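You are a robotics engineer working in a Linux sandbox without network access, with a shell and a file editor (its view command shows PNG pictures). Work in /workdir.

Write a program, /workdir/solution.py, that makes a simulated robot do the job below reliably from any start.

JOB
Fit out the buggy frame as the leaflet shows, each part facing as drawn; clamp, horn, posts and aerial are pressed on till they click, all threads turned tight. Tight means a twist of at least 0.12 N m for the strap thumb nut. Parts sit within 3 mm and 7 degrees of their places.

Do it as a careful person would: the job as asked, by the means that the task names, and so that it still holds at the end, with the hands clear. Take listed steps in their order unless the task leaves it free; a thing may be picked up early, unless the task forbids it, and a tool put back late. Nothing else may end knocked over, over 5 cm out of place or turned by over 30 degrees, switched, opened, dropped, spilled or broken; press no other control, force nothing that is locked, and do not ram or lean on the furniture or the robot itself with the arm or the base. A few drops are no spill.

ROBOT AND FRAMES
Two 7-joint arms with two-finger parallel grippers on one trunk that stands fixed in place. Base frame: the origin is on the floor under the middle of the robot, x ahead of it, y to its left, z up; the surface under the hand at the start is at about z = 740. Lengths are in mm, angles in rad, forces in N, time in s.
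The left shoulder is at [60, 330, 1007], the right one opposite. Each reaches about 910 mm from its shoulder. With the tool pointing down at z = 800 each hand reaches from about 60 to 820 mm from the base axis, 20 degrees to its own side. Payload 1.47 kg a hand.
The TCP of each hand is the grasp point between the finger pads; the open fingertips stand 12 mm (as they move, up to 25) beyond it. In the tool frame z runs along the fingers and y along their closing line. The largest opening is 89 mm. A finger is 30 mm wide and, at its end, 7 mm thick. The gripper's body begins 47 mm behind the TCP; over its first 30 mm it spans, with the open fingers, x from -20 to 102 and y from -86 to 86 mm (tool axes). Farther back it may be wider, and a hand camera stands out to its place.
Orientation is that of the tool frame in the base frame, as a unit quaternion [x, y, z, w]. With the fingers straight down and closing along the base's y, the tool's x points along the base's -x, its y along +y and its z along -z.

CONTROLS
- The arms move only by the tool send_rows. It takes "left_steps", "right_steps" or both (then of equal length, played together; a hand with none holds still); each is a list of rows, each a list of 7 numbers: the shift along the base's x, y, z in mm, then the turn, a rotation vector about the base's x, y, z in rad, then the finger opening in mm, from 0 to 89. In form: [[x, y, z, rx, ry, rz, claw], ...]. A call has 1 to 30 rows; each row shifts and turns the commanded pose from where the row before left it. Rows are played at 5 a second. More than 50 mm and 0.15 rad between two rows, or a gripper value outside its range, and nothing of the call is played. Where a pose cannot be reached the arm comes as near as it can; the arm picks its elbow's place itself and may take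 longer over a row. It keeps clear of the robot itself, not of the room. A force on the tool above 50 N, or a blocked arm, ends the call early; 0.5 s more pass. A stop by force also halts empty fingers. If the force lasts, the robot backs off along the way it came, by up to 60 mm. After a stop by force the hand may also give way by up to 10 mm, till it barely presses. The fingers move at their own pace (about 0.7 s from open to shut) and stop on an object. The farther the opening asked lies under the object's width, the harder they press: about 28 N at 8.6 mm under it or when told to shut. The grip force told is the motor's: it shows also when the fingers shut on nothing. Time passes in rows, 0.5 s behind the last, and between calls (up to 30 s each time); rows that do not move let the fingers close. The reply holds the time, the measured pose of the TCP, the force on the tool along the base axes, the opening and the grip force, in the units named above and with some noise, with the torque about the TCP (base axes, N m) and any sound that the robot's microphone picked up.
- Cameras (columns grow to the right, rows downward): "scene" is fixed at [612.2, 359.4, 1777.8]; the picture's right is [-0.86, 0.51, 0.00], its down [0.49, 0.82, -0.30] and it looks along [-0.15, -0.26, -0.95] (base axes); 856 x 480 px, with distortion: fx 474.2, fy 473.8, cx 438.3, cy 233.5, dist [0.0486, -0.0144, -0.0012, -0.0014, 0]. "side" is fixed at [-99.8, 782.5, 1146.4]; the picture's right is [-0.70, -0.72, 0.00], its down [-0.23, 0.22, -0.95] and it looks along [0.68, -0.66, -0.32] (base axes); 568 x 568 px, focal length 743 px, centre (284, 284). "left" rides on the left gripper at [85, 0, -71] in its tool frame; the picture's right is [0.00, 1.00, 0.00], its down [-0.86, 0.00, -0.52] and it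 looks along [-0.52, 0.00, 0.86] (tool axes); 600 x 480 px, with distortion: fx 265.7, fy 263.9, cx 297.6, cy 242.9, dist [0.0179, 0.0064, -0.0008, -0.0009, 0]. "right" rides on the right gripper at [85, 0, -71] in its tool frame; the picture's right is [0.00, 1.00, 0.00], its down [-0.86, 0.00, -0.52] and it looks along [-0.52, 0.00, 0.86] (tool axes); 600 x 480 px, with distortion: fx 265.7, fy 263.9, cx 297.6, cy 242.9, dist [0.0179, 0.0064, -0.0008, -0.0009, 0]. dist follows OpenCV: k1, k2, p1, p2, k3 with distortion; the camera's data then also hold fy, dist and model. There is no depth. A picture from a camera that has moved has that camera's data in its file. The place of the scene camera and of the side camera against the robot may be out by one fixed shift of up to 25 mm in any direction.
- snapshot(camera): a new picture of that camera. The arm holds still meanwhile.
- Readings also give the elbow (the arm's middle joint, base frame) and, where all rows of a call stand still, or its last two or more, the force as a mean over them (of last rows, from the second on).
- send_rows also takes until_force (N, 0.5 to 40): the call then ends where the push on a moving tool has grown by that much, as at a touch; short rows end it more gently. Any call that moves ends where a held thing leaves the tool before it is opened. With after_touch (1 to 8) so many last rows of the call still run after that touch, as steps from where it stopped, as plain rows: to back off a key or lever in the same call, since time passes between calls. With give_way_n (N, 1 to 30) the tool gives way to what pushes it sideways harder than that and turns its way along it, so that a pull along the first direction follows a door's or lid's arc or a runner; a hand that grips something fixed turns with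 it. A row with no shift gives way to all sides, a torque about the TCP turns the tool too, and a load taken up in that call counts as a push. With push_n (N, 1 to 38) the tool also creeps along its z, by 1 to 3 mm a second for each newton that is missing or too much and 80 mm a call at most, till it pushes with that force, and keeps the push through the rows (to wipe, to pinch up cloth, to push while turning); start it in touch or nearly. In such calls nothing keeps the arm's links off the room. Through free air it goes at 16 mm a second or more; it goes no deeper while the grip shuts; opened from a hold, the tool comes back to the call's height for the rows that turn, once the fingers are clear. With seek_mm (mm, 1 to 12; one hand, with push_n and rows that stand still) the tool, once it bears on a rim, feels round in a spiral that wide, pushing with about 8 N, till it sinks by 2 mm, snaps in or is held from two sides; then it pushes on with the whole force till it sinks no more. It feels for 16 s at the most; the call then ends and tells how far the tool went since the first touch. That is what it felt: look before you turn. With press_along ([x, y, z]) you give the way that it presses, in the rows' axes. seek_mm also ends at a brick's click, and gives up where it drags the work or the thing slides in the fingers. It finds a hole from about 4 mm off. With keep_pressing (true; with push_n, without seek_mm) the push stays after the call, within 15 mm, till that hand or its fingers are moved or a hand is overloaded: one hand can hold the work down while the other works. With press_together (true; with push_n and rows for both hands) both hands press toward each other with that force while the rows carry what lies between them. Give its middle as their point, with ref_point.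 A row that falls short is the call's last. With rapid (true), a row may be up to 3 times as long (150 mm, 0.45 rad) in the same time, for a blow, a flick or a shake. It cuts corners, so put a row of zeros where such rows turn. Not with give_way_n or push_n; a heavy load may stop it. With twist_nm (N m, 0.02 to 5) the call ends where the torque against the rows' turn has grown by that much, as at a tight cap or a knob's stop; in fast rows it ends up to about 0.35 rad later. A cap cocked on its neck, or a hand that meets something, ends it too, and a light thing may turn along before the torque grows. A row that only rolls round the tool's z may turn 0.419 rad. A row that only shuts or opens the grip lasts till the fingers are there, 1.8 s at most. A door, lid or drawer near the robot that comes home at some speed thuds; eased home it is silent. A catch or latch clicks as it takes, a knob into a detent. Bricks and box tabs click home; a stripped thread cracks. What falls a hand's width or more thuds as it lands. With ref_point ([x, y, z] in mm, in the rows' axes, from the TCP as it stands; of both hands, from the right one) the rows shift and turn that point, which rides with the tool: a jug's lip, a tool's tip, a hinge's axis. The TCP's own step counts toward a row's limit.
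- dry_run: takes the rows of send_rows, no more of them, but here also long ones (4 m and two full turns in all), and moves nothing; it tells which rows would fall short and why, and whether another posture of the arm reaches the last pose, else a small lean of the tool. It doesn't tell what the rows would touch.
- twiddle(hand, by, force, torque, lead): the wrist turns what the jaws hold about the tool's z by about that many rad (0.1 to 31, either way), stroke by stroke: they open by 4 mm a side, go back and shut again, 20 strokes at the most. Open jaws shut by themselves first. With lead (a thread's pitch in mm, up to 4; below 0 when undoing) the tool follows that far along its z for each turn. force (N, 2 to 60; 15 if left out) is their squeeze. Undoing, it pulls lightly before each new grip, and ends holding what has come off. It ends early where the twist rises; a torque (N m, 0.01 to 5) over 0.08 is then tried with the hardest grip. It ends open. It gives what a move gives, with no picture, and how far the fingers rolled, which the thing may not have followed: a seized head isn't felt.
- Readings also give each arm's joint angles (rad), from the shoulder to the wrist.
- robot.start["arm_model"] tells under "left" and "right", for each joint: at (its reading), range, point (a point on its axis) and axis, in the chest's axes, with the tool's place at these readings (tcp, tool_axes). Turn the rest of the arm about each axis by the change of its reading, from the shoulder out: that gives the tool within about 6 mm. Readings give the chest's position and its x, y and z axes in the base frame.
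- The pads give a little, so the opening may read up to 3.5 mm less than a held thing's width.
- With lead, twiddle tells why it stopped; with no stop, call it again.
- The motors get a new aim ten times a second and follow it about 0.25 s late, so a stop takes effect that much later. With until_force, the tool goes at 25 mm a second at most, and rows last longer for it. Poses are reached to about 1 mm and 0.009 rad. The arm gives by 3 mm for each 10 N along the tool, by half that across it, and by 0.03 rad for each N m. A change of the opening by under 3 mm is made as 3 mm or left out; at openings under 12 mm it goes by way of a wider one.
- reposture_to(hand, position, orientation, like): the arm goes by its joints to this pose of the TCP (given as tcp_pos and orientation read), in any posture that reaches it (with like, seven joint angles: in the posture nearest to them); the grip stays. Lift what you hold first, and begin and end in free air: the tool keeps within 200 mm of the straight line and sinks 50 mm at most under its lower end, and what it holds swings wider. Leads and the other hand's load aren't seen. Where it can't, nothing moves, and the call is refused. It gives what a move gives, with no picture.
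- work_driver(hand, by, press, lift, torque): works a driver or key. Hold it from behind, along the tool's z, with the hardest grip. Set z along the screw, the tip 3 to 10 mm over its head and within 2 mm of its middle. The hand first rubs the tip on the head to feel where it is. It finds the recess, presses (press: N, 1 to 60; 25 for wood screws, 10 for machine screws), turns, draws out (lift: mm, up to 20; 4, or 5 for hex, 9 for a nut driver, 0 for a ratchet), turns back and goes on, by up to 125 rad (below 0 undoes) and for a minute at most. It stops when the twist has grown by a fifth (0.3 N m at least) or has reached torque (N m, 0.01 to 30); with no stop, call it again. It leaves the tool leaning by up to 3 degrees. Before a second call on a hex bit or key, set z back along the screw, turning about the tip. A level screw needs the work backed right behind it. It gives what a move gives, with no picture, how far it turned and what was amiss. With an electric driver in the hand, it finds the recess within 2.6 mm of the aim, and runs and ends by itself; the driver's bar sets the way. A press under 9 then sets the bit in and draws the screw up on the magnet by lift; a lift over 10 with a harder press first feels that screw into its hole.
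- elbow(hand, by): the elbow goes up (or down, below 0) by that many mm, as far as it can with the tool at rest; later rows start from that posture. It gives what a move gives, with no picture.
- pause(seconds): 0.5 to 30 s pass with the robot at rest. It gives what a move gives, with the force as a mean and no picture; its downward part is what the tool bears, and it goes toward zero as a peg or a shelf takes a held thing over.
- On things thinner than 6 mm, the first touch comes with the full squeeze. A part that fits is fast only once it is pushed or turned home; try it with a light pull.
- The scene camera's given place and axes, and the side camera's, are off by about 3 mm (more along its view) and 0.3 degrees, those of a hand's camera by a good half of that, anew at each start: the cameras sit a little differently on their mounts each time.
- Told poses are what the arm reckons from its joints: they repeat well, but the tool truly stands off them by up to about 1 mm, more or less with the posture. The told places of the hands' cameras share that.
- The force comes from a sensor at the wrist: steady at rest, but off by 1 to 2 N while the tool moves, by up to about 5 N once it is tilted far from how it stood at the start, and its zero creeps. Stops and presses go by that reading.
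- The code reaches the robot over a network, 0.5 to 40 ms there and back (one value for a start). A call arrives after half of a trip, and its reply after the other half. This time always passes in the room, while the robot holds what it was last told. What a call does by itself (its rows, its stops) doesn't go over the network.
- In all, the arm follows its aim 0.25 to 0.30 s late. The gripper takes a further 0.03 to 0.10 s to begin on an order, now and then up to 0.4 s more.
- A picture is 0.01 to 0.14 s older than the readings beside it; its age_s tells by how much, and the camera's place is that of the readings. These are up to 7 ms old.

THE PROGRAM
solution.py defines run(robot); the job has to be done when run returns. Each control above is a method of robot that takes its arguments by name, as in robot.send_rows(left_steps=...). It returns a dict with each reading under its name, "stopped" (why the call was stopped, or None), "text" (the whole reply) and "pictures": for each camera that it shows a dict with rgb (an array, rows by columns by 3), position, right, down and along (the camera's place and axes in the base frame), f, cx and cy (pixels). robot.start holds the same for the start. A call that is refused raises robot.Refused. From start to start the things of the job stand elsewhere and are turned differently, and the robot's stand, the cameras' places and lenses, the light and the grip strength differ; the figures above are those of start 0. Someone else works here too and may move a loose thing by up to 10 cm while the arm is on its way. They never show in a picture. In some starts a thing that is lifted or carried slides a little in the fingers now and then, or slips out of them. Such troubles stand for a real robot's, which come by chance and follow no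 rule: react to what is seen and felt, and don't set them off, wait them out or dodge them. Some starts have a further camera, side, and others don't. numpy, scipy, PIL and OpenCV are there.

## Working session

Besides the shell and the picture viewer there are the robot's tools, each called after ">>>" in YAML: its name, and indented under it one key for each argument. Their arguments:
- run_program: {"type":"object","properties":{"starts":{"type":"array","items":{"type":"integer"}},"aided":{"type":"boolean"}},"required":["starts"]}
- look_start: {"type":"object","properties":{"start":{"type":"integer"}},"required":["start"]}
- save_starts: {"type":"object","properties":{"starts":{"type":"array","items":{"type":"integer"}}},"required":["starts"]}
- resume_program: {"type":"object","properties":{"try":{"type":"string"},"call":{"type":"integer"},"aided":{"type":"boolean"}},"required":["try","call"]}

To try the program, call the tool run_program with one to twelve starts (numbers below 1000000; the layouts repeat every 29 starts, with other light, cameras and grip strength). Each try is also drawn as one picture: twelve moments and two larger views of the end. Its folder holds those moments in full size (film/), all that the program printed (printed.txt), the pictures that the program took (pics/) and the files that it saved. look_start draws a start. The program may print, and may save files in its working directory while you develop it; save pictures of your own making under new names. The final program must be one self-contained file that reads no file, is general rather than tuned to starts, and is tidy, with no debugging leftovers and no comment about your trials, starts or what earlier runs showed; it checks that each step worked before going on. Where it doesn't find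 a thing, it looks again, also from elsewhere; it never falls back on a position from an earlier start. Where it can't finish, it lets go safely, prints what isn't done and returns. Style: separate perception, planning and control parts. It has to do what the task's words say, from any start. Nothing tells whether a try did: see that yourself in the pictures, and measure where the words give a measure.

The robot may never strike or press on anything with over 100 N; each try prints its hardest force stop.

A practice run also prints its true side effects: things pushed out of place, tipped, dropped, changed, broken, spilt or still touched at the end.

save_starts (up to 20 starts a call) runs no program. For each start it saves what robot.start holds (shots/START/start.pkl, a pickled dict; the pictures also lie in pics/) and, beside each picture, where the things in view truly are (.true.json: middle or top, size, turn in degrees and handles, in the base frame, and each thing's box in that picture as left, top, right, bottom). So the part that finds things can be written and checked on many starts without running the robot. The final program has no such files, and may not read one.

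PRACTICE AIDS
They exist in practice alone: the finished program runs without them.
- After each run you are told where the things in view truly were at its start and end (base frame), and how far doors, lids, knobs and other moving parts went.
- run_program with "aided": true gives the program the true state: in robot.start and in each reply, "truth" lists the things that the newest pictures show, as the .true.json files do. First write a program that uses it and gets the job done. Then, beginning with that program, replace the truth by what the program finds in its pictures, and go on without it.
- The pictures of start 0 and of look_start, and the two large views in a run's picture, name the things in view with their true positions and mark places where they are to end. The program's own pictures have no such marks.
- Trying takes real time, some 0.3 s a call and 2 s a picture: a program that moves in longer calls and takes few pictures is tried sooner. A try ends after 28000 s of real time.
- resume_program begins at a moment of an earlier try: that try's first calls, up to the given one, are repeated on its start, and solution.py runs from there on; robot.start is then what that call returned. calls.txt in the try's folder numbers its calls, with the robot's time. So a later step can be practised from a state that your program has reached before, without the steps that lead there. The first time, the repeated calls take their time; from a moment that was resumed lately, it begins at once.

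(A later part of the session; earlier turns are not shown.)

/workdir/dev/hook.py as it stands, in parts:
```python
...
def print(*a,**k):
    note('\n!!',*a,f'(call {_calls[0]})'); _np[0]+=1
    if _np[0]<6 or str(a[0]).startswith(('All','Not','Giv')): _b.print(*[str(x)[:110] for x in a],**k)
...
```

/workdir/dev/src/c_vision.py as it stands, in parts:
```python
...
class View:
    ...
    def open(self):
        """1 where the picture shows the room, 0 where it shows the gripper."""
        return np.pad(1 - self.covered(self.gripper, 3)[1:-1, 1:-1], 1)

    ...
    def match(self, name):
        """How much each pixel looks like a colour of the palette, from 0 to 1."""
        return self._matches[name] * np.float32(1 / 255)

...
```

```bash
cd /workdir; cat dev/src/b_models.py | sed -n 1,283p
```

```text
# ======================================================================================
# Models of the things
# ======================================================================================

# Each colour as it looks in even light, and how much darker and brighter it may be lit.
PALETTE = {
    "table": ((170, 150, 115), 0.5, 1.4), "black": ((58, 57, 55), 0.3, 1.7),
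    "plate": ((130, 135, 137), 0.55, 1.2), "steel": ((175, 175, 172), 0.4, 1.5),
    "white": ((185, 182, 173), 0.6, 1.4), "red": ((175, 45, 42), 0.4, 1.5),
    "green": ((52, 112, 58), 0.45, 1.6), "orange": ((190, 102, 42), 0.5, 1.4),
    "purple": ((105, 68, 145), 0.35, 1.5), "yellow": ((185, 150, 42), 0.45, 1.4),
    "blue": ((42, 92, 160), 0.4, 1.5), "lime": ((160, 170, 45), 0.5, 1.4),
    "brass": ((165, 120, 50), 0.5, 1.4), "board": ((140, 105, 70), 0.55, 1.2),
    "hole": ((20, 20, 20), 0.0, 3.0), "finger": ((35, 34, 32), 0.3, 1.7),
}
GREYS = ("black", "plate", "steel", "white")
VIVID = ("red", "green", "orange", "purple", "blue")
COLOUR_NAMES = list(PALETTE)
COLOURS = np.array([colour for colour, _, _ in PALETTE.values()], float)
# Colour steps are weighed so that a change of hue counts for more than a shadow.
_SHADE = unit(COLOURS[0])
CONTRAST = 2.0 * np.eye(3) - 1.3 * np.outer(_SHADE, _SHADE)


def block(colour, x, y, length, width, low, high, sharp=True):
    return box(colour, x - length / 2, x + length / 2, y - width / 2, y + width / 2, low, high, sharp)


def walls(colour, x, y, length, width, low, high, thick=2.5):
    """Four walls round a pocket of the given inner size."""
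    return [wall for side in (0.5, -0.5) for wall in (
        block(colour, x, y + side * (width + thick), length + 2 * thick, thick, low, high),
        block(colour, x + side * (length + thick), y, thick, width, low, high))]


def chamfered(a, b, cut):
    return mirrored([(a, b - cut), (a - cut, b), (cut - a, b), (-a, b - cut)])


def hole(x, y, level, radius):
    return peg("hole", x, y, level - 0.1, level + 0.1, radius, sides=12)


def frame_solids():
    """The buggy frame: x points to its front, z is the height over the table."""
    solids = [slab("plate", mirrored([(106.6, 18), (95.6, 56), (71.6, 73), (-91, 73), (-111, 58)]), 0, 3.3),
              box("plate", -150, 165, -20, 20, 0, 3.3, sharp=False),
              slab("black", mirrored([(200, 40), (176, 44), (160, 20.3)]), 0, 3.3),
              rod("blue", (-107, 0, 8.8), (107, 0, 8.8), 2.2),
              block("blue", -107.8, 37.6, 3.6, 36.8, 3.3, 40.2),
              block("green", -12, 36, 29.6, 27.6, 3.3, 3.6),
              block("orange", 30, 36, 21.8, 25.6, 3.3, 3.6),
              block("purple", 73, 36, 35.8, 15.4, 3.3, 3.6),
              peg("black", 58, 63, 3.3, 11.6, 6.4), peg("black", 58, 63, 11.6, 18.2, 2.1)]
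    for x, y, length, width, top in ((-66, 38, 51.5, 37.5, 11.6), (-12, 36, 35.5, 33.5, 9.8),
                                     (30, 36, 27.5, 31.5, 9.8), (73, 36, 41.5, 21.5, 9.8),
                                     (0, -38, 133.5, 47.5, 10.9), (-66, 12, 17.3, 9, 10.3),
                                     (-66, 64, 17.3, 9, 10.3)):
        solids += walls("black", x, y, length, width, 3.3, top)
    for end in (1, -1):
        axle = 128.5 * end
        solids += [peg("black", 78 * end, -38, 3.3, 27.2, 4.35), peg("steel", 78 * end, -38, 27.2, 39.2, 2.5),
                   peg("steel", 186, 28 * end, 3.3, 35, 2.5), block("black", axle, 0, 44, 38.2, 3.3, 29.1)]
        solids += walls("black", axle, 0, 6.5, 31.5, 29.1, 37.9)
        for side in (1, -1):
            solids += [peg("steel", axle + k * 15.1, side * 12.1, 29.1, 31.3, 2.3, sides=12) for k in (1, -1)]
            solids += [slab("black", [(axle + dx, side * y) for dx, y in ((-23, 20), (23, 20), (9, 82), (-9, 82))],
                            4, 28, sharp=False),
                       rod("blue", (axle, side * 82, 16), (axle, side * 97, 16), 6, sharp=False)]
    return solids


def stay_solids(colour, height):
    wing = [(16, 11.5), (42, height - 11.4), (42, height - 2.6), (39.4, height)]
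    return [block(colour, 0, 0, 5, 30, 0, 11.5),
            slab(colour, wing + [(-y, z) for y, z in reversed(wing)], -2.5, 2.5, axis=0)]


LEAFLET_HEIGHT, LEAFLET_SLOPE = 300, 1.9


def leaflet_shape(right, left):
    """A leaflet on its stand: it leans back along x from its lower edge."""
    top = LEAFLET_HEIGHT / LEAFLET_SLOPE
    return Shape([slab("white", [(0, 0), (top, 0), (top, LEAFLET_HEIGHT)], right, left, axis=1, sharp=False)], 40)


@dataclass
class Kind:
    """A sort of thing: how it looks, how it may lie, and where it can be pinched.

    rests are the directions that may point down; the first ones, as many as usual tells, are to be
    expected. It looks the same in so many turns about its z (ROUND for any). A pinch is a point,
    a closing line and a width; the spare ones serve where it has fallen over. If it is two-faced, its
    underside looks much like its top. Its weight is in N.
    """
    solids: list
    key: str
    rests: list
    turns: int = 1
    pinches: list = ()
    spares: list = ()
    spacing: float = 1.5
    usual: int = 1
    rounding: float = 0.0
    two_faced: bool = False
    weight: float = 0.5

    def shape(self):
        return Shape(self.solids, self.spacing, self.rounding)

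    def variants(self, place):
        return [place @ flat_pose(0, 0, 0, 2 * np.pi * k / self.turns) for k in range(self.turns)]

    def downs(self):
        """For each of its rests, all the like directions."""
        return np.array([[like[:3, :3] @ unit(down) for like in self.variants(np.eye(4))] for down in self.rests])

    def tipped(self, down, towards):
        """Directions from a rest's towards another one that, pointing down, let it fall back on that rest."""
        axis = np.cross(unit(down), towards)
        ways = turn(np.outer(np.arange(6) * 0.2, unit(axis))) @ unit(down)
        heights = ((self.shape.corners - self.shape.skin.mean(0)) @ ways.T).max(0)
        rising = np.cumprod(np.diff(heights) > 0) * (np.linalg.norm(axis) > 0.1)
        return [ways[k] for k in (2, 4) if rising[k]]

    def resting(self, down, x, y, level, yaw):
        """Its pose with that direction down and its middle over x, y."""
        axes = turn(Z * yaw) @ Rotation.align_vectors([-Z], [down])[0].as_matrix()
        middle = axes @ self.shape.middle
        return pose((x - middle[0], y - middle[1], level - (self.shape.corners @ axes[2]).min()), axes)


ROUND = 24
SOCKET = 28, 79  # where a stay stands on the rack; the other one mirrors it
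KINDS = {
    "frame": Kind(frame_solids(), "plate", [-Z], spacing=2.0),
    "rack": Kind([block("board", 0, 0, 108, 220, 0, 8)], "board", [-Z], 2, spacing=2.0),
    "holders": Kind([wall for side in (1, -1) for wall in walls("board", side * SOCKET[0], SOCKET[1], 6.5, 31.5, 8, 17)]
                    + [peg("board", x, y, 8, 17, 2.5, sides=8) for x in (30, -30) for y in (15, -33, -81)],
                    "board", [-Z], spacing=2.0),
    "cradle": Kind([block("board", 0, 0, 82, 62, 0, 8)], "board", [-Z], 2, spacing=2.0),
    "servo": Kind([block("purple", 0, 0, 40, 20, 0, 25.6), block("black", 0, 0, 40, 20, 25.6, 35),
                   peg("black", 10, 0, 35, 37.7, 6.4), peg("brass", 10, 0, 37.7, 40.7, 2.5, sides=12),
                   peg("brass", 10, 0, 40.7, 43.3, 2.5, 1, sides=12)],
                  "purple", [-Z, Y, -Y, X, -X], 1, [((0, 0, 22), Y, 20), ((0, 0, 22), X, 40)]),
    "receiver": Kind([block("orange", 0, 0, 26, 30, 0, 18)]
                     + [block("black", x, y, 2.9, 6.9, 18, 18.1)
                        for x in (-7.5, -2.5, 2.5, 7.5) for y in (9.5, -9.5)],
                     "orange", [-Z, Y, X, Z], 2, [((0, 0, 15.5), Y, 30), ((0, 0, 15.5), X, 26)],
                     [((0, 0, 4), Y, 30), ((0, 0, 4), X, 26)], rounding=1.3),
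    "controller": Kind([block("green", 0, 0, 34, 32, 0, 16.5)]
                       + [block("steel", 0, 4.06 * k, 28, 1.5, 16.5, 23) for k in range(-3, 4)],
                       "green", [-Z, Y, X, Z], 2, [((0, 0, 15.5), Y, 32), ((0, 0, 15.5), X, 34)],
                       [((0, 0, 5), Y, 32), ((0, 0, 5), X, 34)], rounding=0.4),
    "motor": Kind([peg("steel", 0, 0, -24.5, 16, 18, sides=32), peg("red", 0, 0, 16, 24.5, 18, sides=32),
                   peg("brass", 0, 0, -37.5, -30.5, 5.5, sides=12)],
                  "steel", [-X, Z], ROUND, [((0, 0, 0), Y, 36)], rounding=0.9, weight=1.8),
    "pack": Kind([block("yellow", 0, 0, 119.4, 46, 0, 23), block("black", 0, 0, 99.6, 29.8, 23, 23.1)]
                 + [block("black", x, 0, 6.3, 46, 0, 23) for x in (62.85, -62.85)],
                 "yellow", [-Z, Y, Z, X], 2, [((0, 0, 17), Y, 46)],
                 [((0, 0, 11.5), Z, 23), ((-30, 0, 17), Y, 46), ((-30, 0, 6), Y, 46), ((-30, 0, 11.5), Z, 23)],
                 rounding=0.8, weight=3.4),
    "horn": Kind([peg("red", 0, 0, 0, 12.3, 6.9, sides=24), box("red", -3, 3, -24.6, -5, 7.7, 11.9),
                  peg("steel", 0, 0, 12.3, 13.8, 2.2, sides=10, sharp=False),
                  peg("steel", 0, -20.8, 11.9, 16.5, 1.9, sides=8, sharp=False), hole(0, 0, 0, 3.3)],
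                 "red", [(1, -0.156, 0), (-1, -0.156, 0), -Z, (0, -0.4, -0.917), (0, -0.16, 1)], 1,
                 [((0, 0, 10), X, 13.9), ((-1.3, -8.8, 9.8), (0.154, 0.988, 0), 31.8),
                  ((1.3, -8.8, 9.8), (-0.154, 0.988, 0), 31.8), ((0, 0, 6.9), Z, 13.8)],
                 [((0, 0, 3), X, 13.9)], spacing=1.0, usual=3, rounding=0.5),
    "clamp": Kind([block("yellow", 0, 0, 15.6, 59.6, 37.6, 45.7)]
                  + [block("yellow", 0, y, 15.6, 7.6, 0.3, 37.6) for y in (26, -26)],
                  "yellow", [X, -Z, Z, Y], 2,
                  [((0, 0, 34), Y, 59.6), ((0, 0, 41), X, 15.6), ((0, 0, 41.6), Z, 8.1)],
                  [((0, 0, 18), Y, 59.6), ((-4, 0, 22), Y, 59.6)]),
    "buffer": Kind([slab("black", mirrored([(22.8, 8), (19, 25.6), (8.9, 44.9), (-7.1, 61.8), (-18, 61.8)]), 0, 17.8),
                    hole(0, 28, 17.8, 3.5), hole(0, -28, 17.8, 3.5)],
                   "black", [-Z, -X], 1, [((2.4, 0, 10), X, 40.8)], [((16, 0, 8.9), Z, 17.8)]),
    "strap": Kind([slab("white", chamfered(88, 9, 4), 0, 5.2), block("white", 0, 0, 51, 7.2, 5.2, 17.5),
                   hole(78, 0, 5.2, 3), hole(-78, 0, 5.2, 3)],
                  "white", [-Z, (0, 1, 0.44), Z], 2, [((0, 0, 14.5), Y, 7.2), ((0, 0, 14.5), X, 51)],
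                  [((44, -7, 2.6), Z, 5.2), ((0, 0, 2.6), Y, 18)]),
    "brace": Kind([slab("white", chamfered(12, 45, 5), 0, 4.2), block("white", 0, 0, 7, 26.8, 4.2, 15.5),
                   hole(0, 28, 4.2, 3.5), hole(0, -28, 4.2, 3.5)],
                  "white", [-Z, (1, 0, 0.75), Z], 2, [((0, 0, 13.4), X, 7), ((0, 0, 13.4), Y, 26.8)],
                  [((-9, 32, 2.1), Z, 4.2), ((0, 0, 2.1), X, 24)]),
    "nut": Kind([peg("red", 0, 0, 3, 11.5, 10.9, sides=28), peg("red", 0, 0, 0, 3, 7), hole(0, 0, 11.5, 2.8),
                 hole(0, 0, 0, 2.8)], "red", [-Z, Z, X], ROUND, [((0, 0, 7.5), Y, 21.8)],
                [((0, 0, 3.5), Y, 21.8)], spacing=1.0, two_faced=True),
    "tall stay": Kind(stay_solids("blue", 52), "blue", [-Z, X], 2, [((0, 0, 40), X, 5)], [((-2.5, 0, 45), Y, 84)]),
    "short stay": Kind(stay_solids("red", 38), "red", [-Z, X], 2, [((0, 0, 27), X, 5)], [((-2.5, 0, 31), Y, 84)]),
    "post": Kind([peg("black", 0, 0, 0, 16.6, 6.9), peg("black", 0, 0, 16.6, 20, 6.9, 3.45),
                  peg("black", 0, 0, 20, 55.3, 3.45, sides=16), peg("black", 0, 0, 55.3, 59.5, 3.45, 2, sides=16)],
                 "black", [-Z, (1, 0, 0.09)], ROUND, [((0, 0, 32), Y, 6.9)], [((0, 0, 9), Y, 13.8)],
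                 spacing=1.0),
    "aerial": Kind([peg("lime", 0, 0, 0, 17, 6.2), peg("lime", 0, 0, 17, 21, 6.2, 1.5),
                    peg("lime", 0, 0, 21, 89.6, 1.5, sides=12), peg("black", 0, 0, 89.6, 96.7, 2.4, sides=12)],
                   "lime", [-Z, (1, 0, 0.048)], ROUND, [((0, 0, 33), Y, 3)],
                   [((0, 0, 9), Y, 12.4), ((0, 0, 60), Y, 3)], spacing=1.0),
}


SPLINE = (10, 0, 37.7)
STAYS = ("tall stay", "short stay")
RACKED = STAYS + ("post", "aerial")


@dataclass
class Step:
    """A part's seat in the frame's axes, how far it slides in, and how it is made fast.

    A part with a crown is pressed on that point by the shut fingers, any other one on its shoulder.
    """
    name: str
    seat: np.ndarray
    entry: float
    fastening: str = None
    crown: tuple = None


STEPS = [
    Step("servo", pose((73, 36, 3.9)), 6.2),
    Step("receiver", pose((30, 36, 3.9)), 6.2),
    Step("controller", pose((-12, 36, 3.9)), 6.2),
    Step("motor", pose((-66, 38, 21.7), np.array([Z, -Y, X]).T), 8.0),
    Step("pack", pose((0, -38, 3.9)), 7.3),
    Step("horn", pose((83, 36, 41.6)), 5.6, "click", (0, 0, 13)),
    Step("clamp", pose((-66, 38, 3.9)), 6.5, "click", (0, 0, 45.7)),
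    Step("buffer", pose((186, 0, 3.9)), 31.2),
    Step("strap", pose((0, -38, 27.3)), 12.0),
    Step("brace", pose((186, 0, 21.8)), 13.3),
    Step("nut", pose((78, -38, 32.7)), 7.0, "thread"),
    Step("nut", pose((-78, -38, 32.7)), 7.0, "thread"),
    Step("tall stay", pose((-128.5, 0, 29.9)), 8.2),
    Step("short stay", pose((128.5, 0, 29.9)), 8.2),
    Step("post", pose((186, 28, 26.7)), 8.4, "click"),
    Step("post", pose((186, -28, 26.7)), 8.4, "click"),
    Step("aerial", pose((58, 63, 11.6)), 6.6, "click"),
]


def finger_outline(half_width, tip, cut):
    return [(-half_width, -38), (half_width, -38), (half_width, tip - cut), (half_width - cut, tip),
            (cut - half_width, tip), (-half_width, tip - cut)]


# A finger has its origin at the tip of its pad's face; a knuckle swings about the x axis.
FINGER = Shape([slab("finger", finger_outline(14.4, -1.8, 1.7), -0.1, 1.9, axis=1),
                slab("finger", finger_outline(15.9, -0.7, 2.4), 1.9, 6.7, axis=1),
                box("finger", -7.9, 7.9, 6.7, 13.6, -45, -9.1)], 1.5)
LINK = Shape([slab("finger", [(4, -39), (15, -39), (44, -70), (40, -80), (20, -66), (4, -50)], -8, 8, axis=0,
                   sharp=False)], 4.0)
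KNUCKLE = Shape([box("finger", -15, 15, 0, 62, -7, 7, sharp=False)], 4.0)
PALM = Shape([Solid("white", *[np.array([(x, 50, z), (x, -50, z), (-x, -50, z), (-x, 50, z)], float)
                               for x, z in ((24, -48), (38, -100))], sharp=False)], 4.0)
CASING = Shape([box("white", -40, 40, -48, 48, -185, -100, sharp=False),
                box("black", -56, -30, -17, 17, -121, -83, sharp=False),
                slab("black", [(102, -61), (70, -78), (30, -130), (36, -150), (118, -88)], -19, 19, axis=1,
                     sharp=False)], 5.0)


def fingertip(opening):
    """How far the fingertips stand beyond the TCP."""
    return np.sqrt(55 ** 2 - (opening / 2 - 8.95) ** 2) - 29.6


def gripper_bodies(tool, opening):
    """The two fingers, then the rest of the gripper that its own camera sees."""
    sides = [tool, tool @ flat_pose(0, 0, 0, np.pi)]
    tips = [side @ pose((0, opening / 2, fingertip(opening))) for side in sides]
    swing = pose((0, 20, -74.5), turn(X * np.arccos((opening / 2 - 8.95) / 55)))
    return ([(FINGER, tip) for tip in tips] + [(LINK, tip) for tip in tips]
            + [(KNUCKLE, side @ swing) for side in sides] + [(PALM, tool)])


def merged(bodies):
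    """One shape from several bodies (shape, pose)."""
    return Shape([Solid(s.colour, carry(place, s.bottom), carry(place, s.top), s.sharp)
                  for shape, place in bodies for s in shape.solids], 1.5)
```

```bash
cd /workdir; cat dev/lg.sh; grep -n "aerial" runs/043_start208/log.txt | head -40
```

```text
# lg.sh RUN from to : the log between two steps, short
f=$(ls -d /workdir/runs/*start$1 | tail -1)/log.txt
awk -v a="<<state$2 " -v b="<<state$3 " 'index($0,a){p=1} p{print} index($0,b){exit}' $f | grep -v '^ease\|^$' | sed -E 's/ \/ stopped in row.*as was asked.*//; s/slid [^;]*; //; s/ \| [^;]*;/;/g; s/\/0 / /' | cut -c1-${W:-200}
223:== aerial: right w3.0 last True square True cost 4.4 t=1340.1 [20, 19] grip 3.2 False
231:!! aerial: the aerial does not click (call 770)
236:== aerial: right w3.0 last True square True cost 4.5 t=1405.0 [20, 19] grip 3.2 False
245:!! aerial: the aerial does not click (call 823)
250:== aerial: right w3.0 last True square True cost 4.5 t=1463.3 [20, 19] grip 3.2 False
259:!! aerial: the aerial does not click (call 882)
264:== aerial: right w3.0 last True square True cost 4.5 t=1525.1 [20, 19] grip 3.2 False
273:!! aerial: the aerial does not click (call 938)
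278:== aerial: right w3.0 last True square True cost 4.5 t=1585.9 [20, 19] grip 3.2 False
```

```bash
cd /workdir; sed -n 220,300p runs/043_start208/log.txt | cut -c1-330; cat dev/src/c_vision.py | sed -n 150,274p
```

```text
#143 frame 0.79 -0.0 0.6 0.1 | -0.1 0.0 -0.0; TRUE [-0.4 -0.4  2.4] tilt 0/1 yaw -117.0/-89
<<state15 call 731 clock 1337.3 real 1806 cpu 170>>
#144 lying 0.79 2.1 4.5 0.1 | -0.0 0.0 -0.2; 
== aerial: right w3.0 last True square True cost 4.4 t=1340.1 [20, 19] grip 3.2 False
weight 0.3 #145 held 0.79 -0.5 -0.0 -0.0 | 0.0 -0.9 0.0; 
#146 frame 0.63 -0.3 -2.8 -0.3 | -0.0 0.1 -0.0; held 0.93 0.9 0.0 -0.0 | 0.1 -2.2 -0.1; 
#147 frame 0.59 0.1 -0.2 0.0 | -0.0 0.0 0.1; held 0.93 0.5 -0.1 -0.0 | 0.1 -1.0 -0.0; 
#148 frame 0.64 0.4 0.2 0.0 | -0.0 0.0 -0.0; held 0.90 0.5 0.0 -0.0 | -0.0 -1.1 0.0; 
over [-0.1  0.9] rubs 4.8 down [-0.6  1.5  3.8]
(3N -0.2) (6N -0.4) (10N -0.8) (13N -1.0) (16N -1.1) (20N -1.2) (24N -1.3) (28N -2.8) (29N -4.4) (32N -5.5) (32N -5.4) (35N -5.4) (36N -5.4) (39N -5.5) (40N -5.5) press [ 0.5 -0.5 -5.5] [-6.3, -4.0, 40.5] False

!! aerial: the aerial does not click (call 770)
still 3.2 #149 held 0.75 -1.6 -0.2 -0.0 | 0.2 -3.2 -0.0; 
put [ 0.2 -0.1 -1.9]
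#150 #151 rests 0.9 [-0.  0.  1.] 
#152 lying 0.85 -0.1 0.3 -0.0 | 0.1 0.1 0.5; 
== aerial: right w3.0 last True square True cost 4.5 t=1405.0 [20, 19] grip 3.2 False
weight 0.3 #153 held 0.90 0.1 -0.0 -0.0 | 0.1 -0.2 -0.0; 
#154 frame 0.66 -0.3 -0.1 -0.2 | -0.0 0.1 -0.1; held 0.93 1.0 0.1 -0.0 | -0.1 -2.5 0.0; 
#155 frame 0.60 0.1 -0.3 -0.0 | 0.0 0.0 -0.1; held 0.90 0.9 -0.1 -0.0 | 0.1 -2.0 -0.0; 
#156 frame 0.63 0.1 0.3 0.0 | -0.0 0.0 0.1; held 0.90 0.6 -0.0 -0.0 | 0.0 -1.5 0.0; 
#157 frame 0.60 -0.1 0.2 0.0 | -0.0 0.0 -0.0; held 0.87 0.4 0.0 -0.0 | 0.0 -0.8 0.0; 
over [-0.2  0.2] down [-0.3  1.1  3.4]
(3N -0.3) (7N -0.9) (10N -1.1) (13N -1.4) (18N -1.5) (22N -1.5) (26N -1.6) (28N -3.4) (29N -5.4) (33N -5.4) (36N -5.4) (37N -5.4) (38N -5.4) (40N -5.4) press [ 0.3 -0.2 -5.4] [-6.2, -4.3, 40.3] False

!! aerial: the aerial does not click (call 823)
still 3.2 #158 held 0.51 -1.6 0.2 -0.0 | -0.2 -3.7 0.0; 
put [-0.4  0.2 -2. ]
#159 #160 rests 0.89 [-0.  0.  1.] 
#161 lying 0.83 -0.2 0.7 0.0 | 0.1 0.2 0.5; 
== aerial: right w3.0 last True square True cost 4.5 t=1463.3 [20, 19] grip 3.2 False
weight 0.2 #162 held 0.88 -0.2 0.0 -0.0 | 0.1 0.3 -0.0; 
#163 frame 0.62 -0.5 -1.1 -0.6 | -0.0 0.0 -0.2; held 0.93 1.0 -0.0 -0.0 | -0.1 -2.2 0.0; 
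#164 frame 0.58 0.4 -0.2 0.1 | 0.0 0.0 0.0; held 0.93 1.0 -0.0 -0.0 | 0.1 -2.2 -0.0; 
#165 frame 0.61 0.1 0.6 0.1 | 0.0 0.0 -0.1; held 0.90 0.7 -0.0 -0.0 | 0.0 -1.6 0.0; 
#166 frame 0.62 -0.2 0.2 0.0 | -0.0 0.0 0.1; held 0.89 0.4 -0.0 -0.0 | 0.0 -0.8 -0.0; 
over [0.  0.7] down [-0.6  0.8  3.8]
(3N -0.2) (6N -0.4) (10N -1.0) (13N -1.1) (17N -1.2) (21N -1.2) (25N -1.3) (28N -1.3) (32N -1.4) (34N -1.4) (36N -1.4) (38N -1.5) (32N -6.4) (34N -6.4) (36N -6.5) (38N -6.5) press [ 0.5 -0.5 -6.5] [-4.3, -1.6, 37.6] False

!! aerial: the aerial does not click (call 882)
still 3.2 #167 held 0.80 -2.3 0.1 -0.0 | -0.2 -4.2 0.0; 
put [-0.3  0.1 -2.4]
#168 #169 rests 0.9 [-0.  0.  1.] 
#170 lying 0.84 -0.5 0.7 -0.0 | 0.1 0.2 0.5; 
== aerial: right w3.0 last True square True cost 4.5 t=1525.1 [20, 19] grip 3.2 False
weight -0.1 #171 held 0.90 -0.0 0.0 -0.0 | 0.1 -0.1 -0.1; 
#172 frame 0.62 -0.3 -0.4 0.7 | -0.0 0.1 0.0; held 0.90 0.9 0.1 -0.0 | -0.2 -2.2 0.1; 
#173 frame 0.57 0.1 -0.2 -0.0 | -0.0 0.0 0.0; held 0.93 1.0 -0.1 -0.0 | 0.1 -2.1 -0.0; 
#174 frame 0.63 0.2 0.1 0.0 | -0.0 0.0 -0.0; held 0.90 0.6 -0.0 -0.0 | 0.0 -1.2 -0.0; 
#175 frame 0.62 0.0 0.2 -0.0 | -0.0 -0.0 -0.1; held 0.87 0.4 0.0 -0.0 | -0.0 -0.8 0.0; 
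over [ 0.  -0.2] down [-0.6  0.8  3. ]
(3N -0.2) (7N -0.5) (10N -0.7) (13N -1.0) (18N -1.2) (22N -1.2) (26N -1.3) (28N -2.4) (28N -4.4) (30N -5.5) (33N -5.6) (36N -5.6) (38N -5.6) (38N -5.6) (42N -5.6) press [ 0.5 -0.4 -5.6] [-6.5, -4.8, 41.5] False

!! aerial: the aerial does not click (call 938)
still 3.2 #176 held 0.67 -1.9 -0.2 -0.0 | 0.3 -3.5 -0.1; 
put [-0.8 -0.6 -2.1]
#177 #178 rests 0.9 [-0.  0.  1.] 
#179 lying 0.84 -0.5 0.6 -0.0 | 0.1 0.2 0.4; 
== aerial: right w3.0 last True square True cost 4.5 t=1585.9 [20, 19] grip 3.2 False
weight 0.0 #180 held 0.79 -0.3 -0.0 -0.0 | -0.0 0.2 0.0; 
#181 frame 0.62 -0.2 -0.7 -0.4 | -0.0 0.0 -0.1; held 0.93 0.7 0.0 -0.0 | -0.2 -1.7 0.1; 
#182 frame 0.54 0.3 0.3 0.1 | 0.0 0.0 0.1; held 0.93 0.5 -0.0 -0.0 | 0.1 -1.1 -0.0; 
#183 frame 0.60 -0.0 -0.1 0.0 | 0.0 -0.0 -0.1; held 0.93 0.3 -0.0 -0.0 | 0.0 -0.7 -0.0; 
over [-0.2 -0.5] down [-0.4  0.6  3.1]
(3N -0.4) (8N -0.7) (10N -0.8) (14N -1.0) (17N -2.2 click) (21N -2.2 click) press [-0.9  1.2 -2.2] [-6.3, 1.4, 21.1] True
#184 frame 0.76 -0.1 0.6 -0.2 | 0.1 -0.2 0.1; 
<<state16 call 988 clock 1616.8 real 2238 cpu 186>>
#185 frame 0.69 0.0 0.2 -0.6 | 0.1 -0.1 -0.1; seated 0.86 0.0 1.8 -0.0 | -0.1 -0.0 -0.0; TRUE [0.2 1.6 1.1] tilt 0/0 yaw 90.0/-90
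#186 frame 0.55 0.1 0.9 0.8 | 0.0 0.0 0.3; seated 0.92 -0.5 0.1 0.0 | -0.0 -0.0 -0.6; TRUE [0.3 0.4 2. ] tilt 0/1 yaw -90.0/-90

!! All parts are fitted. (call 997)
        points, runs = carry(place, local), shape.edge_runs[chosen] @ place[:3, :3].T
        pixels = view.project(points)
        along = unit(view.project(points + 0.1 * runs) - pixels)
        across = np.c_[along[:, 1], -along[:, 0]]
        sights = unit(points - view.eye)
        outward = unit(np.cross(runs, sights))
        bulge = (shape.edge_faces[0][chosen] + shape.edge_faces[1][chosen]) @ place[:3, :3].T
        outward *= np.sign((outward * bulge).sum(1))[:, None]
        across *= np.sign(((view.project(points + 0.1 * outward) - pixels) * across).sum(1))[:, None]
        distance = np.linalg.norm(points - view.eye, axis=1)
        pixel = (distance / view.focal[0])[:, None]
        rays = [unit(points + side * pixel * outward - view.eye) for side in (-0.3, 0.3, -1.2, 1.6)]
        depth, colour, body = [a.reshape(4, -1) for a in
                               cast([(shape, place)] + list(others), view.eye, np.vstack(rays))]
        keep = ((body[0] == 0) & (colour[0] == shape.colours[shape.edge_solids[chosen]])
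                & (depth[0] > distance - 2.5) & (depth[1] > distance - 1.5)
                & (colour[0] == colour[2]) & (colour[1] == colour[3]))
        step = (COLOURS[colour[0]] - COLOURS[colour[1]]) @ CONTRAST.T
        size = np.linalg.norm(step, axis=1)
        keep &= size > 25
        rounding = shape.rounding * ((shape.highs - shape.lows).min(1) > 5)[shape.edge_solids[chosen]]
        inset = rounding * np.maximum(2 * (outward * bulge).sum(1) / (bulge * bulge).sum(1) - 1, 0)
        points -= inset[:, None] * outward
        self.view, self.across = view, across[keep]
        self.local, self.pixels = carry(inverse(place), points[keep]), view.project(points[keep])
        self.filter = (step[keep] / size[keep, None] ** 2) @ CONTRAST
        self.size = size[keep]

    def strengths(self, reach):
        """How well the picture shows each colour step, at half pixels across the outline."""
        steps = np.arange(-2 * reach - 2, 2 * reach + 3) / 2
        along = np.c_[-self.across[:, 1], self.across[:, 0]]
        line = self.pixels[:, None] + steps[:, None] * self.across[:, None]
        colours = sum(self.view.sample(line + side * along[:, None]) for side in (-0.8, 0, 0.8)) / 3
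        profile = np.einsum("nsc,nc->ns", colours, self.filter)
        return (profile[:, :-4] + profile[:, 1:-3] - profile[:, 3:-1] - profile[:, 4:]) / 2

    def offsets(self, strengths, expected, window):
        """The place of the best step near the expected one, and how much it can be trusted."""
        reach = (strengths.shape[1] - 1) / 4
        steps = np.arange(strengths.shape[1]) / 2 - reach
        peaks = np.zeros_like(strengths)
        inner = strengths[:, 1:-1]
        peaks[:, 1:-1] = np.where((inner > strengths[:, :-2]) & (inner >= strengths[:, 2:]), inner, 0)
        best = (peaks * np.exp(-0.5 * ((steps - expected[:, None]) / window) ** 2)).argmax(1)
        best = np.clip(best, 1, len(steps) - 2)
        rows = np.arange(len(best))
        left, mid, right = (strengths[rows, best + k] for k in (-1, 0, 1))
        fine = np.clip(0.5 * (left - right) / np.minimum(left - 2 * mid + right, -1e-6), -1, 1)
        height = peaks[rows, best]
        trust = np.clip((height - 0.08) / 0.2, 0, 1) * np.clip(height * self.size / 25, 0, 1)
        return steps[best] + fine / 2, trust

    def slopes(self, place, pivot, axes):
        """Pixels across the outline for each mm along, and each rad about, the given axes."""
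        points = carry(place, self.local)
        base = self.view.project(points)
        pull = np.stack([((self.view.project(points + 0.01 * a) - base) * self.across).sum(1) * 100
                         for a in np.eye(3)], 1)
        return np.hstack([pull @ axes, np.cross(points - pivot, pull) @ axes])


@dataclass
class Fit:
    place: np.ndarray
    share: float = 0.0  # of the outline that was found where the pose puts it


def fit_pose(shape, start, views, freedom, others=(), axes=np.eye(3), pivot=None, reach=8, slack=0.0):
    """Moves a shape till its outline lies on the edges in the views.

    freedom says how far it may be off along (mm) and about (rad) the three axes, slack by how many
    pixels each view may be off. others holds, for each view, the bodies that may hide it or lie behind it.
    """
    freedom = np.maximum(np.r_[freedom, [slack] * 2 * len(views)], 1e-6)
    pivot = shape.middle if pivot is None else pivot
    views = [copy.copy(view) for view in views]
    place, moved, fit = start, np.zeros(len(freedom)), Fit(start)
    for stage_reach, window in ((reach, 2.0), (4, 1.5), (3, 1.2), (3, 1.0)):
        about = carry(place, pivot)
        outlines = [Outline(v, shape, place, o) for v, o in zip(views, others or [()] * len(views))]
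        slopes = [np.hstack([o.slopes(place, about, axes), np.kron(own, o.across)])
                  for o, own in zip(outlines, np.eye(len(views))) if len(o.local)]
        outlines = [o for o in outlines if len(o.local)]
        if sum(len(o.local) for o in outlines) < 8:
            return Fit(place)
        strengths = [o.strengths(stage_reach) for o in outlines]
        jacobian = np.vstack(slopes)
        step = np.zeros(len(freedom))
        if stage_reach > 4:
            step = best_step(np.vstack(strengths), jacobian, freedom, stage_reach)
        for _ in range(5):
            found = [o.offsets(s, j @ step, window) for o, s, j in zip(outlines, strengths, slopes)]
            offset, trust = (np.hstack(a) for a in zip(*found))
            miss = offset - jacobian @ step
            weight = trust / (1 + (miss / (0.5 * window)) ** 2) ** 2
            weight *= 4 / (1 + len(weight) / 150)
            normal = jacobian.T @ (jacobian * weight[:, None]) + np.diag(freedom ** -2)
            step = np.linalg.solve(normal, jacobian.T @ (weight * offset) - moved / freedom ** 2)
        moved += step
        place = shifted(turned(place, axes @ step[3:6], about), axes @ step[:3])
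        for view, shift in zip(views, step[6:].reshape(-1, 2)):
            view.centre = view.centre + shift
        found = (trust > 0.3) & (np.abs(offset - jacobian @ step) < 1.0)
        fit = Fit(place, found.mean())
    return fit


def best_step(strengths, jacobian, freedom, reach):
    """Of a grid of small moves, the one that brings most of the outline onto its edges."""
    if len(strengths) > 300:
        some = np.linspace(0, len(strengths) - 1, 300).astype(int)
        strengths, jacobian = strengths[some], jacobian[some]
    scaled = jacobian * freedom
    _, sizes, ways = np.linalg.svd(scaled / np.sqrt(len(scaled)), full_matrices=False)
    spans = np.minimum(2 * sizes[:3], 0.7 * reach)
    ticks = [np.linspace(-s, s, 2 * int(s / 0.7) + 1) * (s >= 0.7) / max(size, 1e-9)
             for s, size in zip(spans, sizes)]
    grid = np.stack(np.meshgrid(*ticks), -1).reshape(-1, 3) @ ways[:3]
    at = np.rint(2 * (grid @ scaled.T + reach)).astype(int)
    padded = np.pad(np.clip(strengths, 0, 0.45), ((0, 0), (1, 1)))
    scores = padded[np.arange(len(strengths)), np.clip(at + 1, 0, padded.shape[1] - 1)].mean(1)
    return grid[np.argmax(scores * (1 - 0.02 * (grid ** 2).sum(1)))] * freedom
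```

View /workdir/out/strip.png

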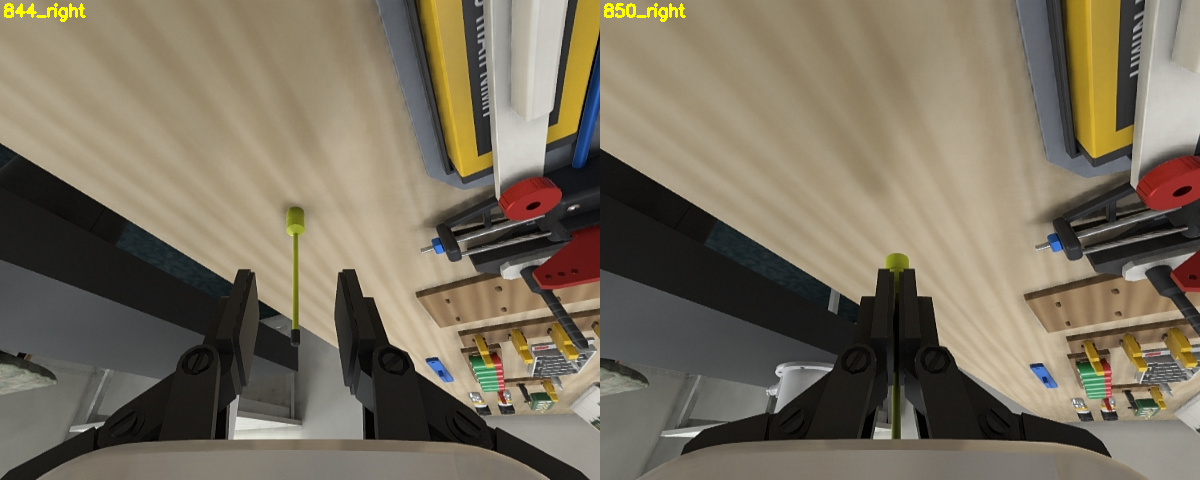

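```bash
cd /workdir; cat > dev/t_drift.py <<'EOF'
import re,glob,collections,numpy as np
seqs=collections.defaultdict(list)
for f in sorted(glob.glob('runs/04[0-9]_start*/log.txt')+glob.glob('runs/03[5-9]_start*/log.txt')):
    cur=None
    for line in open(f):
        m=re.match(r'== ([a-z ]+):',line)
        if m:
            cur=[];seqs[m.group(1)].append(cur)
        if line.startswith('!!'): cur=None
        for m in re.finditer(r'held ([\d.]+) (\S+) (\S+) (\S+) \| (\S+) (\S+) (\S+);(?: TRUE \[([^\]]*)\])?',line):
            if cur is not None:
                t=[float(x) for x in m.group(8).split()] if m.group(8) else [np.nan]*3
                cur.append([float(m.group(i)) for i in range(1,8)]+t)
for n,ss in seqs.items():
    print(n,len(ss))
    for k in range(5):
        a=np.array([s[k] for s in ss if len(s)>k])
        if len(a)>2: print('   look',k,len(a),'dx %.2f±%.2f  ry %.2f±%.2f max %.1f  true xy %.2f'%(a[:,1].mean(),a[:,1].std(),a[:,5].mean(),a[:,5].std(),np.abs(a[:,5]).max(),np.nanmean(np.hypot(a[:,7],a[:,8]))))
EOF
python3 dev/t_drift.py 2>/dev/null
```

```text
clamp 80
   look 0 16 dx -0.56±0.46  ry 0.38±1.03 max 2.4  true xy 1.75
   look 1 15 dx -0.04±0.32  ry -0.25±0.76 max 1.9  true xy 0.97
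   look 2 8 dx -0.05±0.26  ry 0.91±1.14 max 2.7  true xy 1.55
   look 3 5 dx 0.02±0.07  ry 0.34±0.21 max 0.7  true xy 1.34
servo 51
   look 0 10 dx -0.19±0.47  ry 0.55±0.35 max 1.2  true xy 1.25
   look 1 10 dx -0.02±0.23  ry -0.12±0.57 max 1.4  true xy 1.52
   look 2 10 dx 0.19±0.31  ry 0.35±0.77 max 1.7  true xy 1.40
   look 3 3 dx 0.10±0.16  ry 0.17±0.25 max 0.5  true xy 0.79
receiver 56
   look 0 10 dx -0.10±0.28  ry 0.01±0.48 max 1.1  true xy 0.77
   look 1 10 dx -0.06±0.07  ry -0.25±0.53 max 1.0  true xy 0.98
   look 2 10 dx 0.01±0.03  ry 0.05±0.21 max 0.4  true xy 0.99
controller 50
   look 0 10 dx -0.34±0.24  ry 0.56±0.81 max 2.2  true xy 0.83
   look 1 10 dx -0.06±0.21  ry -0.13±0.45 max 0.8  true xy 1.20
   look 2 10 dx 0.14±0.34  ry 0.24±0.72 max 1.6  true xy 0.99
   look 3 5 dx -0.08±0.04  ry 0.12±0.30 max 0.7  true xy 1.09
motor 65
   look 0 17 dx 0.02±0.64  ry 0.55±0.60 max 1.4  true xy 0.66
   look 1 17 dx 0.22±0.43  ry -0.04±0.75 max 2.4  true xy 0.83
   look 2 17 dx 0.01±0.19  ry -0.16±0.24 max 0.6  true xy 0.90
   look 3 7 dx 0.00±0.00  ry 0.03±0.05 max 0.1  true xy 1.06
pack 52
   look 0 9 dx -0.17±0.25  ry -0.08±0.36 max 0.5  true xy 0.75
   look 1 9 dx -0.04±0.05  ry -0.16±0.11 max 0.4  true xy 0.87
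   look 2 9 dx -0.02±0.04  ry -0.06±0.05 max 0.1  true xy 0.78
horn 105
   look 0 36 dx -0.34±0.45  ry 0.04±0.94 max 2.1  true xy 1.22
   look 1 36 dx 0.01±0.22  ry 0.32±0.61 max 2.0  true xy 1.26
   look 2 24 dx -0.01±0.13  ry 0.05±0.60 max 1.5  true xy 1.09
   look 3 13 dx 0.01±0.15  ry 0.07±0.38 max 0.7  true xy 1.03
   look 4 4 dx -0.08±0.08  ry 0.12±0.22 max 0.4  true xy 1.41
buffer 46
   look 0 7 dx -0.09±0.20  ry 0.00±0.21 max 0.3  true xy 0.61
   look 1 7 dx 0.11±0.10  ry 0.01±0.16 max 0.4  true xy 0.69
   look 2 7 dx -0.01±0.03  ry -0.01±0.03 max 0.1  true xy 0.80
strap 37
   look 0 7 dx 0.01±0.25  ry -0.30±0.44 max 0.9  true xy 0.64
   look 1 7 dx 0.10±0.12  ry 0.13±0.09 max 0.2  true xy 0.92
   look 2 7 dx -0.03±0.05  ry 0.10±0.08 max 0.2  true xy 1.12
brace 35
   look 0 7 dx 0.00±0.20  ry -0.23±0.25 max 0.6  true xy 1.04
   look 1 7 dx 0.17±0.07  ry 0.66±0.84 max 2.6  true xy 0.75
   look 2 7 dx 0.03±0.07  ry -0.39±0.79 max 2.3  true xy 0.78
nut 93
   look 0 17 dx -0.41±0.46  ry 2.26±1.01 max 3.6  true xy 0.81
   look 1 17 dx -0.02±0.07  ry 0.40±0.89 max 3.8  true xy 0.91
   look 2 14 dx 0.02±0.04  ry -0.29±0.38 max 1.5  true xy 0.92
   look 3 4 dx -0.03±0.04  ry 0.00±0.12 max 0.2  true xy 1.03
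tall stay 44
   look 0 10 dx -0.00±0.83  ry 0.96±0.91 max 3.4  true xy 0.70
   look 1 10 dx 0.14±0.10  ry 0.29±0.41 max 1.4  true xy 0.75
   look 2 8 dx 0.02±0.13  ry 0.23±0.38 max 1.1  true xy 0.71
short stay 56
   look 0 7 dx -0.64±1.20  ry 0.36±1.29 max 2.8  true xy 0.79
   look 1 6 dx 0.08±0.47  ry 0.15±1.00 max 1.8  true xy 0.62
   look 2 6 dx 0.05±0.10  ry 0.12±0.19 max 0.5  true xy 0.58
post 74
   look 0 14 dx -0.31±0.31  ry 0.24±0.34 max 0.8  true xy 0.88
   look 1 14 dx 0.13±0.58  ry -0.13±1.27 max 3.6  true xy 1.06
   look 2 14 dx -0.22±0.55  ry 0.17±1.25 max 3.7  true xy 1.00
aerial 58
   look 0 11 dx 0.22±0.54  ry 0.06±0.96 max 2.6  true xy nan
   look 1 11 dx 0.43±0.46  ry -0.90±1.19 max 2.5  true xy nan
   look 2 11 dx 0.24±0.63  ry -0.77±0.92 max 2.2  true xy nan
   look 3 5 dx 0.54±0.14  ry -1.22±0.32 max 1.6  true xy nan
   look 4 3 dx 0.40±0.00  ry -0.80±0.00 max 0.8  true xy nan
```

```bash
cd /workdir; W=220 bash dev/lg.sh 210 4 5 | head -30; W=220 bash dev/lg.sh 206 2 3 | head -24; cat dev/build.sh
```

```text
<<state4 call 181 clock 274.1 real 379 cpu 43>>
#47 lying 0.82 0.5 -1.3 -0.0; TRUE [0.8 1.1 0.5] tilt 90/90 yaw -30.0/51
#48 lying 0.82 0.5 0.5 -0.0; TRUE [0.3 0.7 0.5] tilt 90/90 yaw -30.0/51
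== horn: right w20.0 last False square False cost 11.8 t=299.8 [35, 35] grip 13.2 False
weight 0.2 #49 held 0.48 1.0 0.8 0.0; TRUE [-0.  -0.6  0. ] tilt 90/90 yaw -22.0/52
#50 held 0.46 -0.0 0.3 -0.0; TRUE [-1.6 -0.2 -0.4] tilt 90/90 yaw -73.0/0
put [0.5 0.1 1. ]
#51 #52 rests 0.8 [ 0.99  0.15 -0.  ] TRUE [0.4 0.4 0.5] tilt 90/90 yaw -75.0/6
#53 lying 0.82 0.5 1.0 -0.1; TRUE [-0.1 -0.6  0.5] tilt 90/90 yaw -75.0/6
== horn: left w31.8 last False square True cost 14.1 t=344.8 [0, 67] grip 32.1 False
weight 0.2 #54 held 0.75 -0.0 0.1 0.0; TRUE [-0.8 -1.1  0.7] tilt 90/90 yaw -75.0/6
#55 held 0.79 -0.0 0.0 0.0; TRUE [ 0.2 -1.1  0.3] tilt 23/23 yaw 30.0/30
put [-0.2 -0.3 -0.3]
#56 #57 rests 0.83 [-0.17  0.38  0.91] TRUE [-0.1 -0.4  0.3] tilt 23/24 yaw 31.0/30
#58 lying 0.75 0.1 0.1 -0.1; TRUE [-0.2 -0.5  0.3] tilt 23/24 yaw 31.0/28
== horn: left w13.9 last True square True cost 6.9 t=382.3 [34, 10] grip 14.1 False
weight 0.0 #59 held 0.75 -0.9 -0.3 -0.0; TRUE [ 0.2 -2.1  0.4] tilt 22/24 yaw 32.0/29
#60 frame 0.60 0.5 0.0 -0.4; held 0.73 0.7 0.3 -0.0; TRUE [-0.   0.   0.7] tilt 3/1 yaw -88.0/-89
#61 frame 0.59 0.0 -0.1 0.0; held 0.71 0.0 0.1 -0.0; TRUE [ 0.  -0.5 -0.1] tilt 4/1 yaw -90.0/-90
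over [ 0.1 -0.2] down [ 0.5 -0.1  2.3]
(3N -0.2) (7N -0.3) (10N -0.4) press [-0.1 -0.2 -0.4] [-2.6, 1.5, 10.4] False
#62 frame 0.57 0.1 -0.0 -0.1; seated 0.76 -0.0 2.3 0.0; TRUE [ 0.2 -0.8  0.5] tilt 6 yaw -103.0/-103
#63 seated 0.80 -0.1 2.4 -0.2; TRUE [ 0.3 -0.9  0.6] tilt 6/5 yaw -103.0/-103
#64 frame 0.68 -0.8 0.2 0.2; TRUE [ 0.3 -0.9  0.6] tilt 6/5 yaw -103.0/-103
!! horn: the horn is not home (call 266)
#65 #66 studied 0.80 0.0 -0.1 -0.0; TRUE [ 0.3 -0.8  0.6] tilt 6/5 yaw -103.0/-103
#67 lying 0.76 -0.3 0.1 0.0; TRUE [ 0.6 -0.9  0.6] tilt 6/5 yaw -103.0/-103
== horn: left w13.9 last True square True cost 4.6 t=427.9 [22, 20] grip 14.1 False
weight 0.3 #68 held 0.66 -0.0 0.1 -0.0; TRUE [ 0.3 -0.8  0.3] tilt 6/6 yaw -104.0/-104
#69 frame 0.58 1.0 -0.1 -0.2; held 0.63 -0.1 -0.1 -0.0; TRUE [ 0.3 -1.2  0.5] tilt 2 yaw -90.0/-90
<<state2 call 105 clock 175.1 real 287 cpu 41>>
#29 lying 0.38 -0.6 0.1 0.0; TRUE [ 0.6  0.1 -0. ] tilt 0/90 yaw 171.0/-9
== motor: left w36.0 last True square True cost 1.4 t=178.8 [0, 0] grip 36.0 False
weight 2.1 #30 held 0.24 0.3 0.1 0.0; TRUE [ 0.8  0.1 -0.2] tilt 0/90 yaw 171.0/171
#31 frame 0.63 -0.1 -1.0 0.2; held 0.39 0.8 0.0 -0.1; TRUE [-0.6 -0.4 -0.2] tilt 1/90 yaw -90.0/-90
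#32 frame 0.66 0.1 0.3 0.0; held 0.48 0.1 -0.0 -0.0; TRUE [-0.3  0.  -0.5] tilt 1/90 yaw -90.0/-90
over [-0.3 -0.3] rubs 6.7 down [-0.4 -0.   0.3]
#33 frame 0.74 0.1 1.7 -0.1; seated 0.63 -2.5 -1.9 0.1; TRUE [-0.3 -0.  -0. ] tilt 7/90 yaw -90.0/90
#34 seated 0.64 -2.6 -2.7 0.1; TRUE [-0.2  0.8 -0. ] tilt 7/90 yaw -90.0/90
!! motor: the motor is not home (call 131)
#35 #36 studied 0.71 -0.3 0.9 1.3; TRUE [ 0.1 -0.1 -1.3] tilt 7/92 yaw -90.0/90
#37 lying 0.65 0.5 0.2 0.0; TRUE [-0.4 -0.3 -1.3] tilt 7/92 yaw -90.0/89
== motor: left w36.0 last True square True cost 1.2 t=213.1 [2, 0] grip 35.7 False
weight 1.9 [call 145 send_rows stopped: stopped in row 2 (left hand): the held thing left the tool; the commanded pose is now the measured one]
!! motor: the motor slipped (call 145)
still 0.0 #38 #39 #40 #41 #42 #43 #44 #45 #46 #47 #48 #49 #50 #51 #52 
!! motor: the motor is not found (call 195)
#53 #54 #55 #56 #57 #58 #59 #60 #61 #62 #63 #64 #65 #66 #67 
!! motor: the motor is not found (call 245)
#68 #69 #70 unwound [ 0.3   0.04  0.24  1.85 -0.    1.26  2.63] 
#71 #72 #73 #74 #75 #76 #77 #78 #79 #80 #81 #82 
!! motor: the motor is not found (call 300)
#83 #84 #85 unwound [ 0.44  0.04  0.1   1.85 -0.    1.26  2.64] 
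#86 #87 #88 #89 #90 #91 #92 #93 #94 #95 #96 #97 
# build.sh            -> final program (lines marked "# DEV" are left out)
# build.sh dev [RESUME [ONLY]] -> with the hook
cd /workdir
if [ -z "$1" ]; then cat dev/src/*.py | grep -v '# DEV$' > solution.py
else cat dev/src/*.py > solution.py
  R=None; [ -n "$2" ] && [ "$2" != "-" ] && R="'/workdir/runs/$2.pkl'"
  printf '\n\nRESUME=%s\nONLY=%s\n' "$R" "${3:-None}" >> solution.py; cat dev/hook.py >> solution.py; [ -n "$EXTRA" ] && cat dev/$EXTRA >> solution.py
fi
python3 -c "import ast;ast.parse(open('/workdir/solution.py').read())"; wc -l solution.py
```

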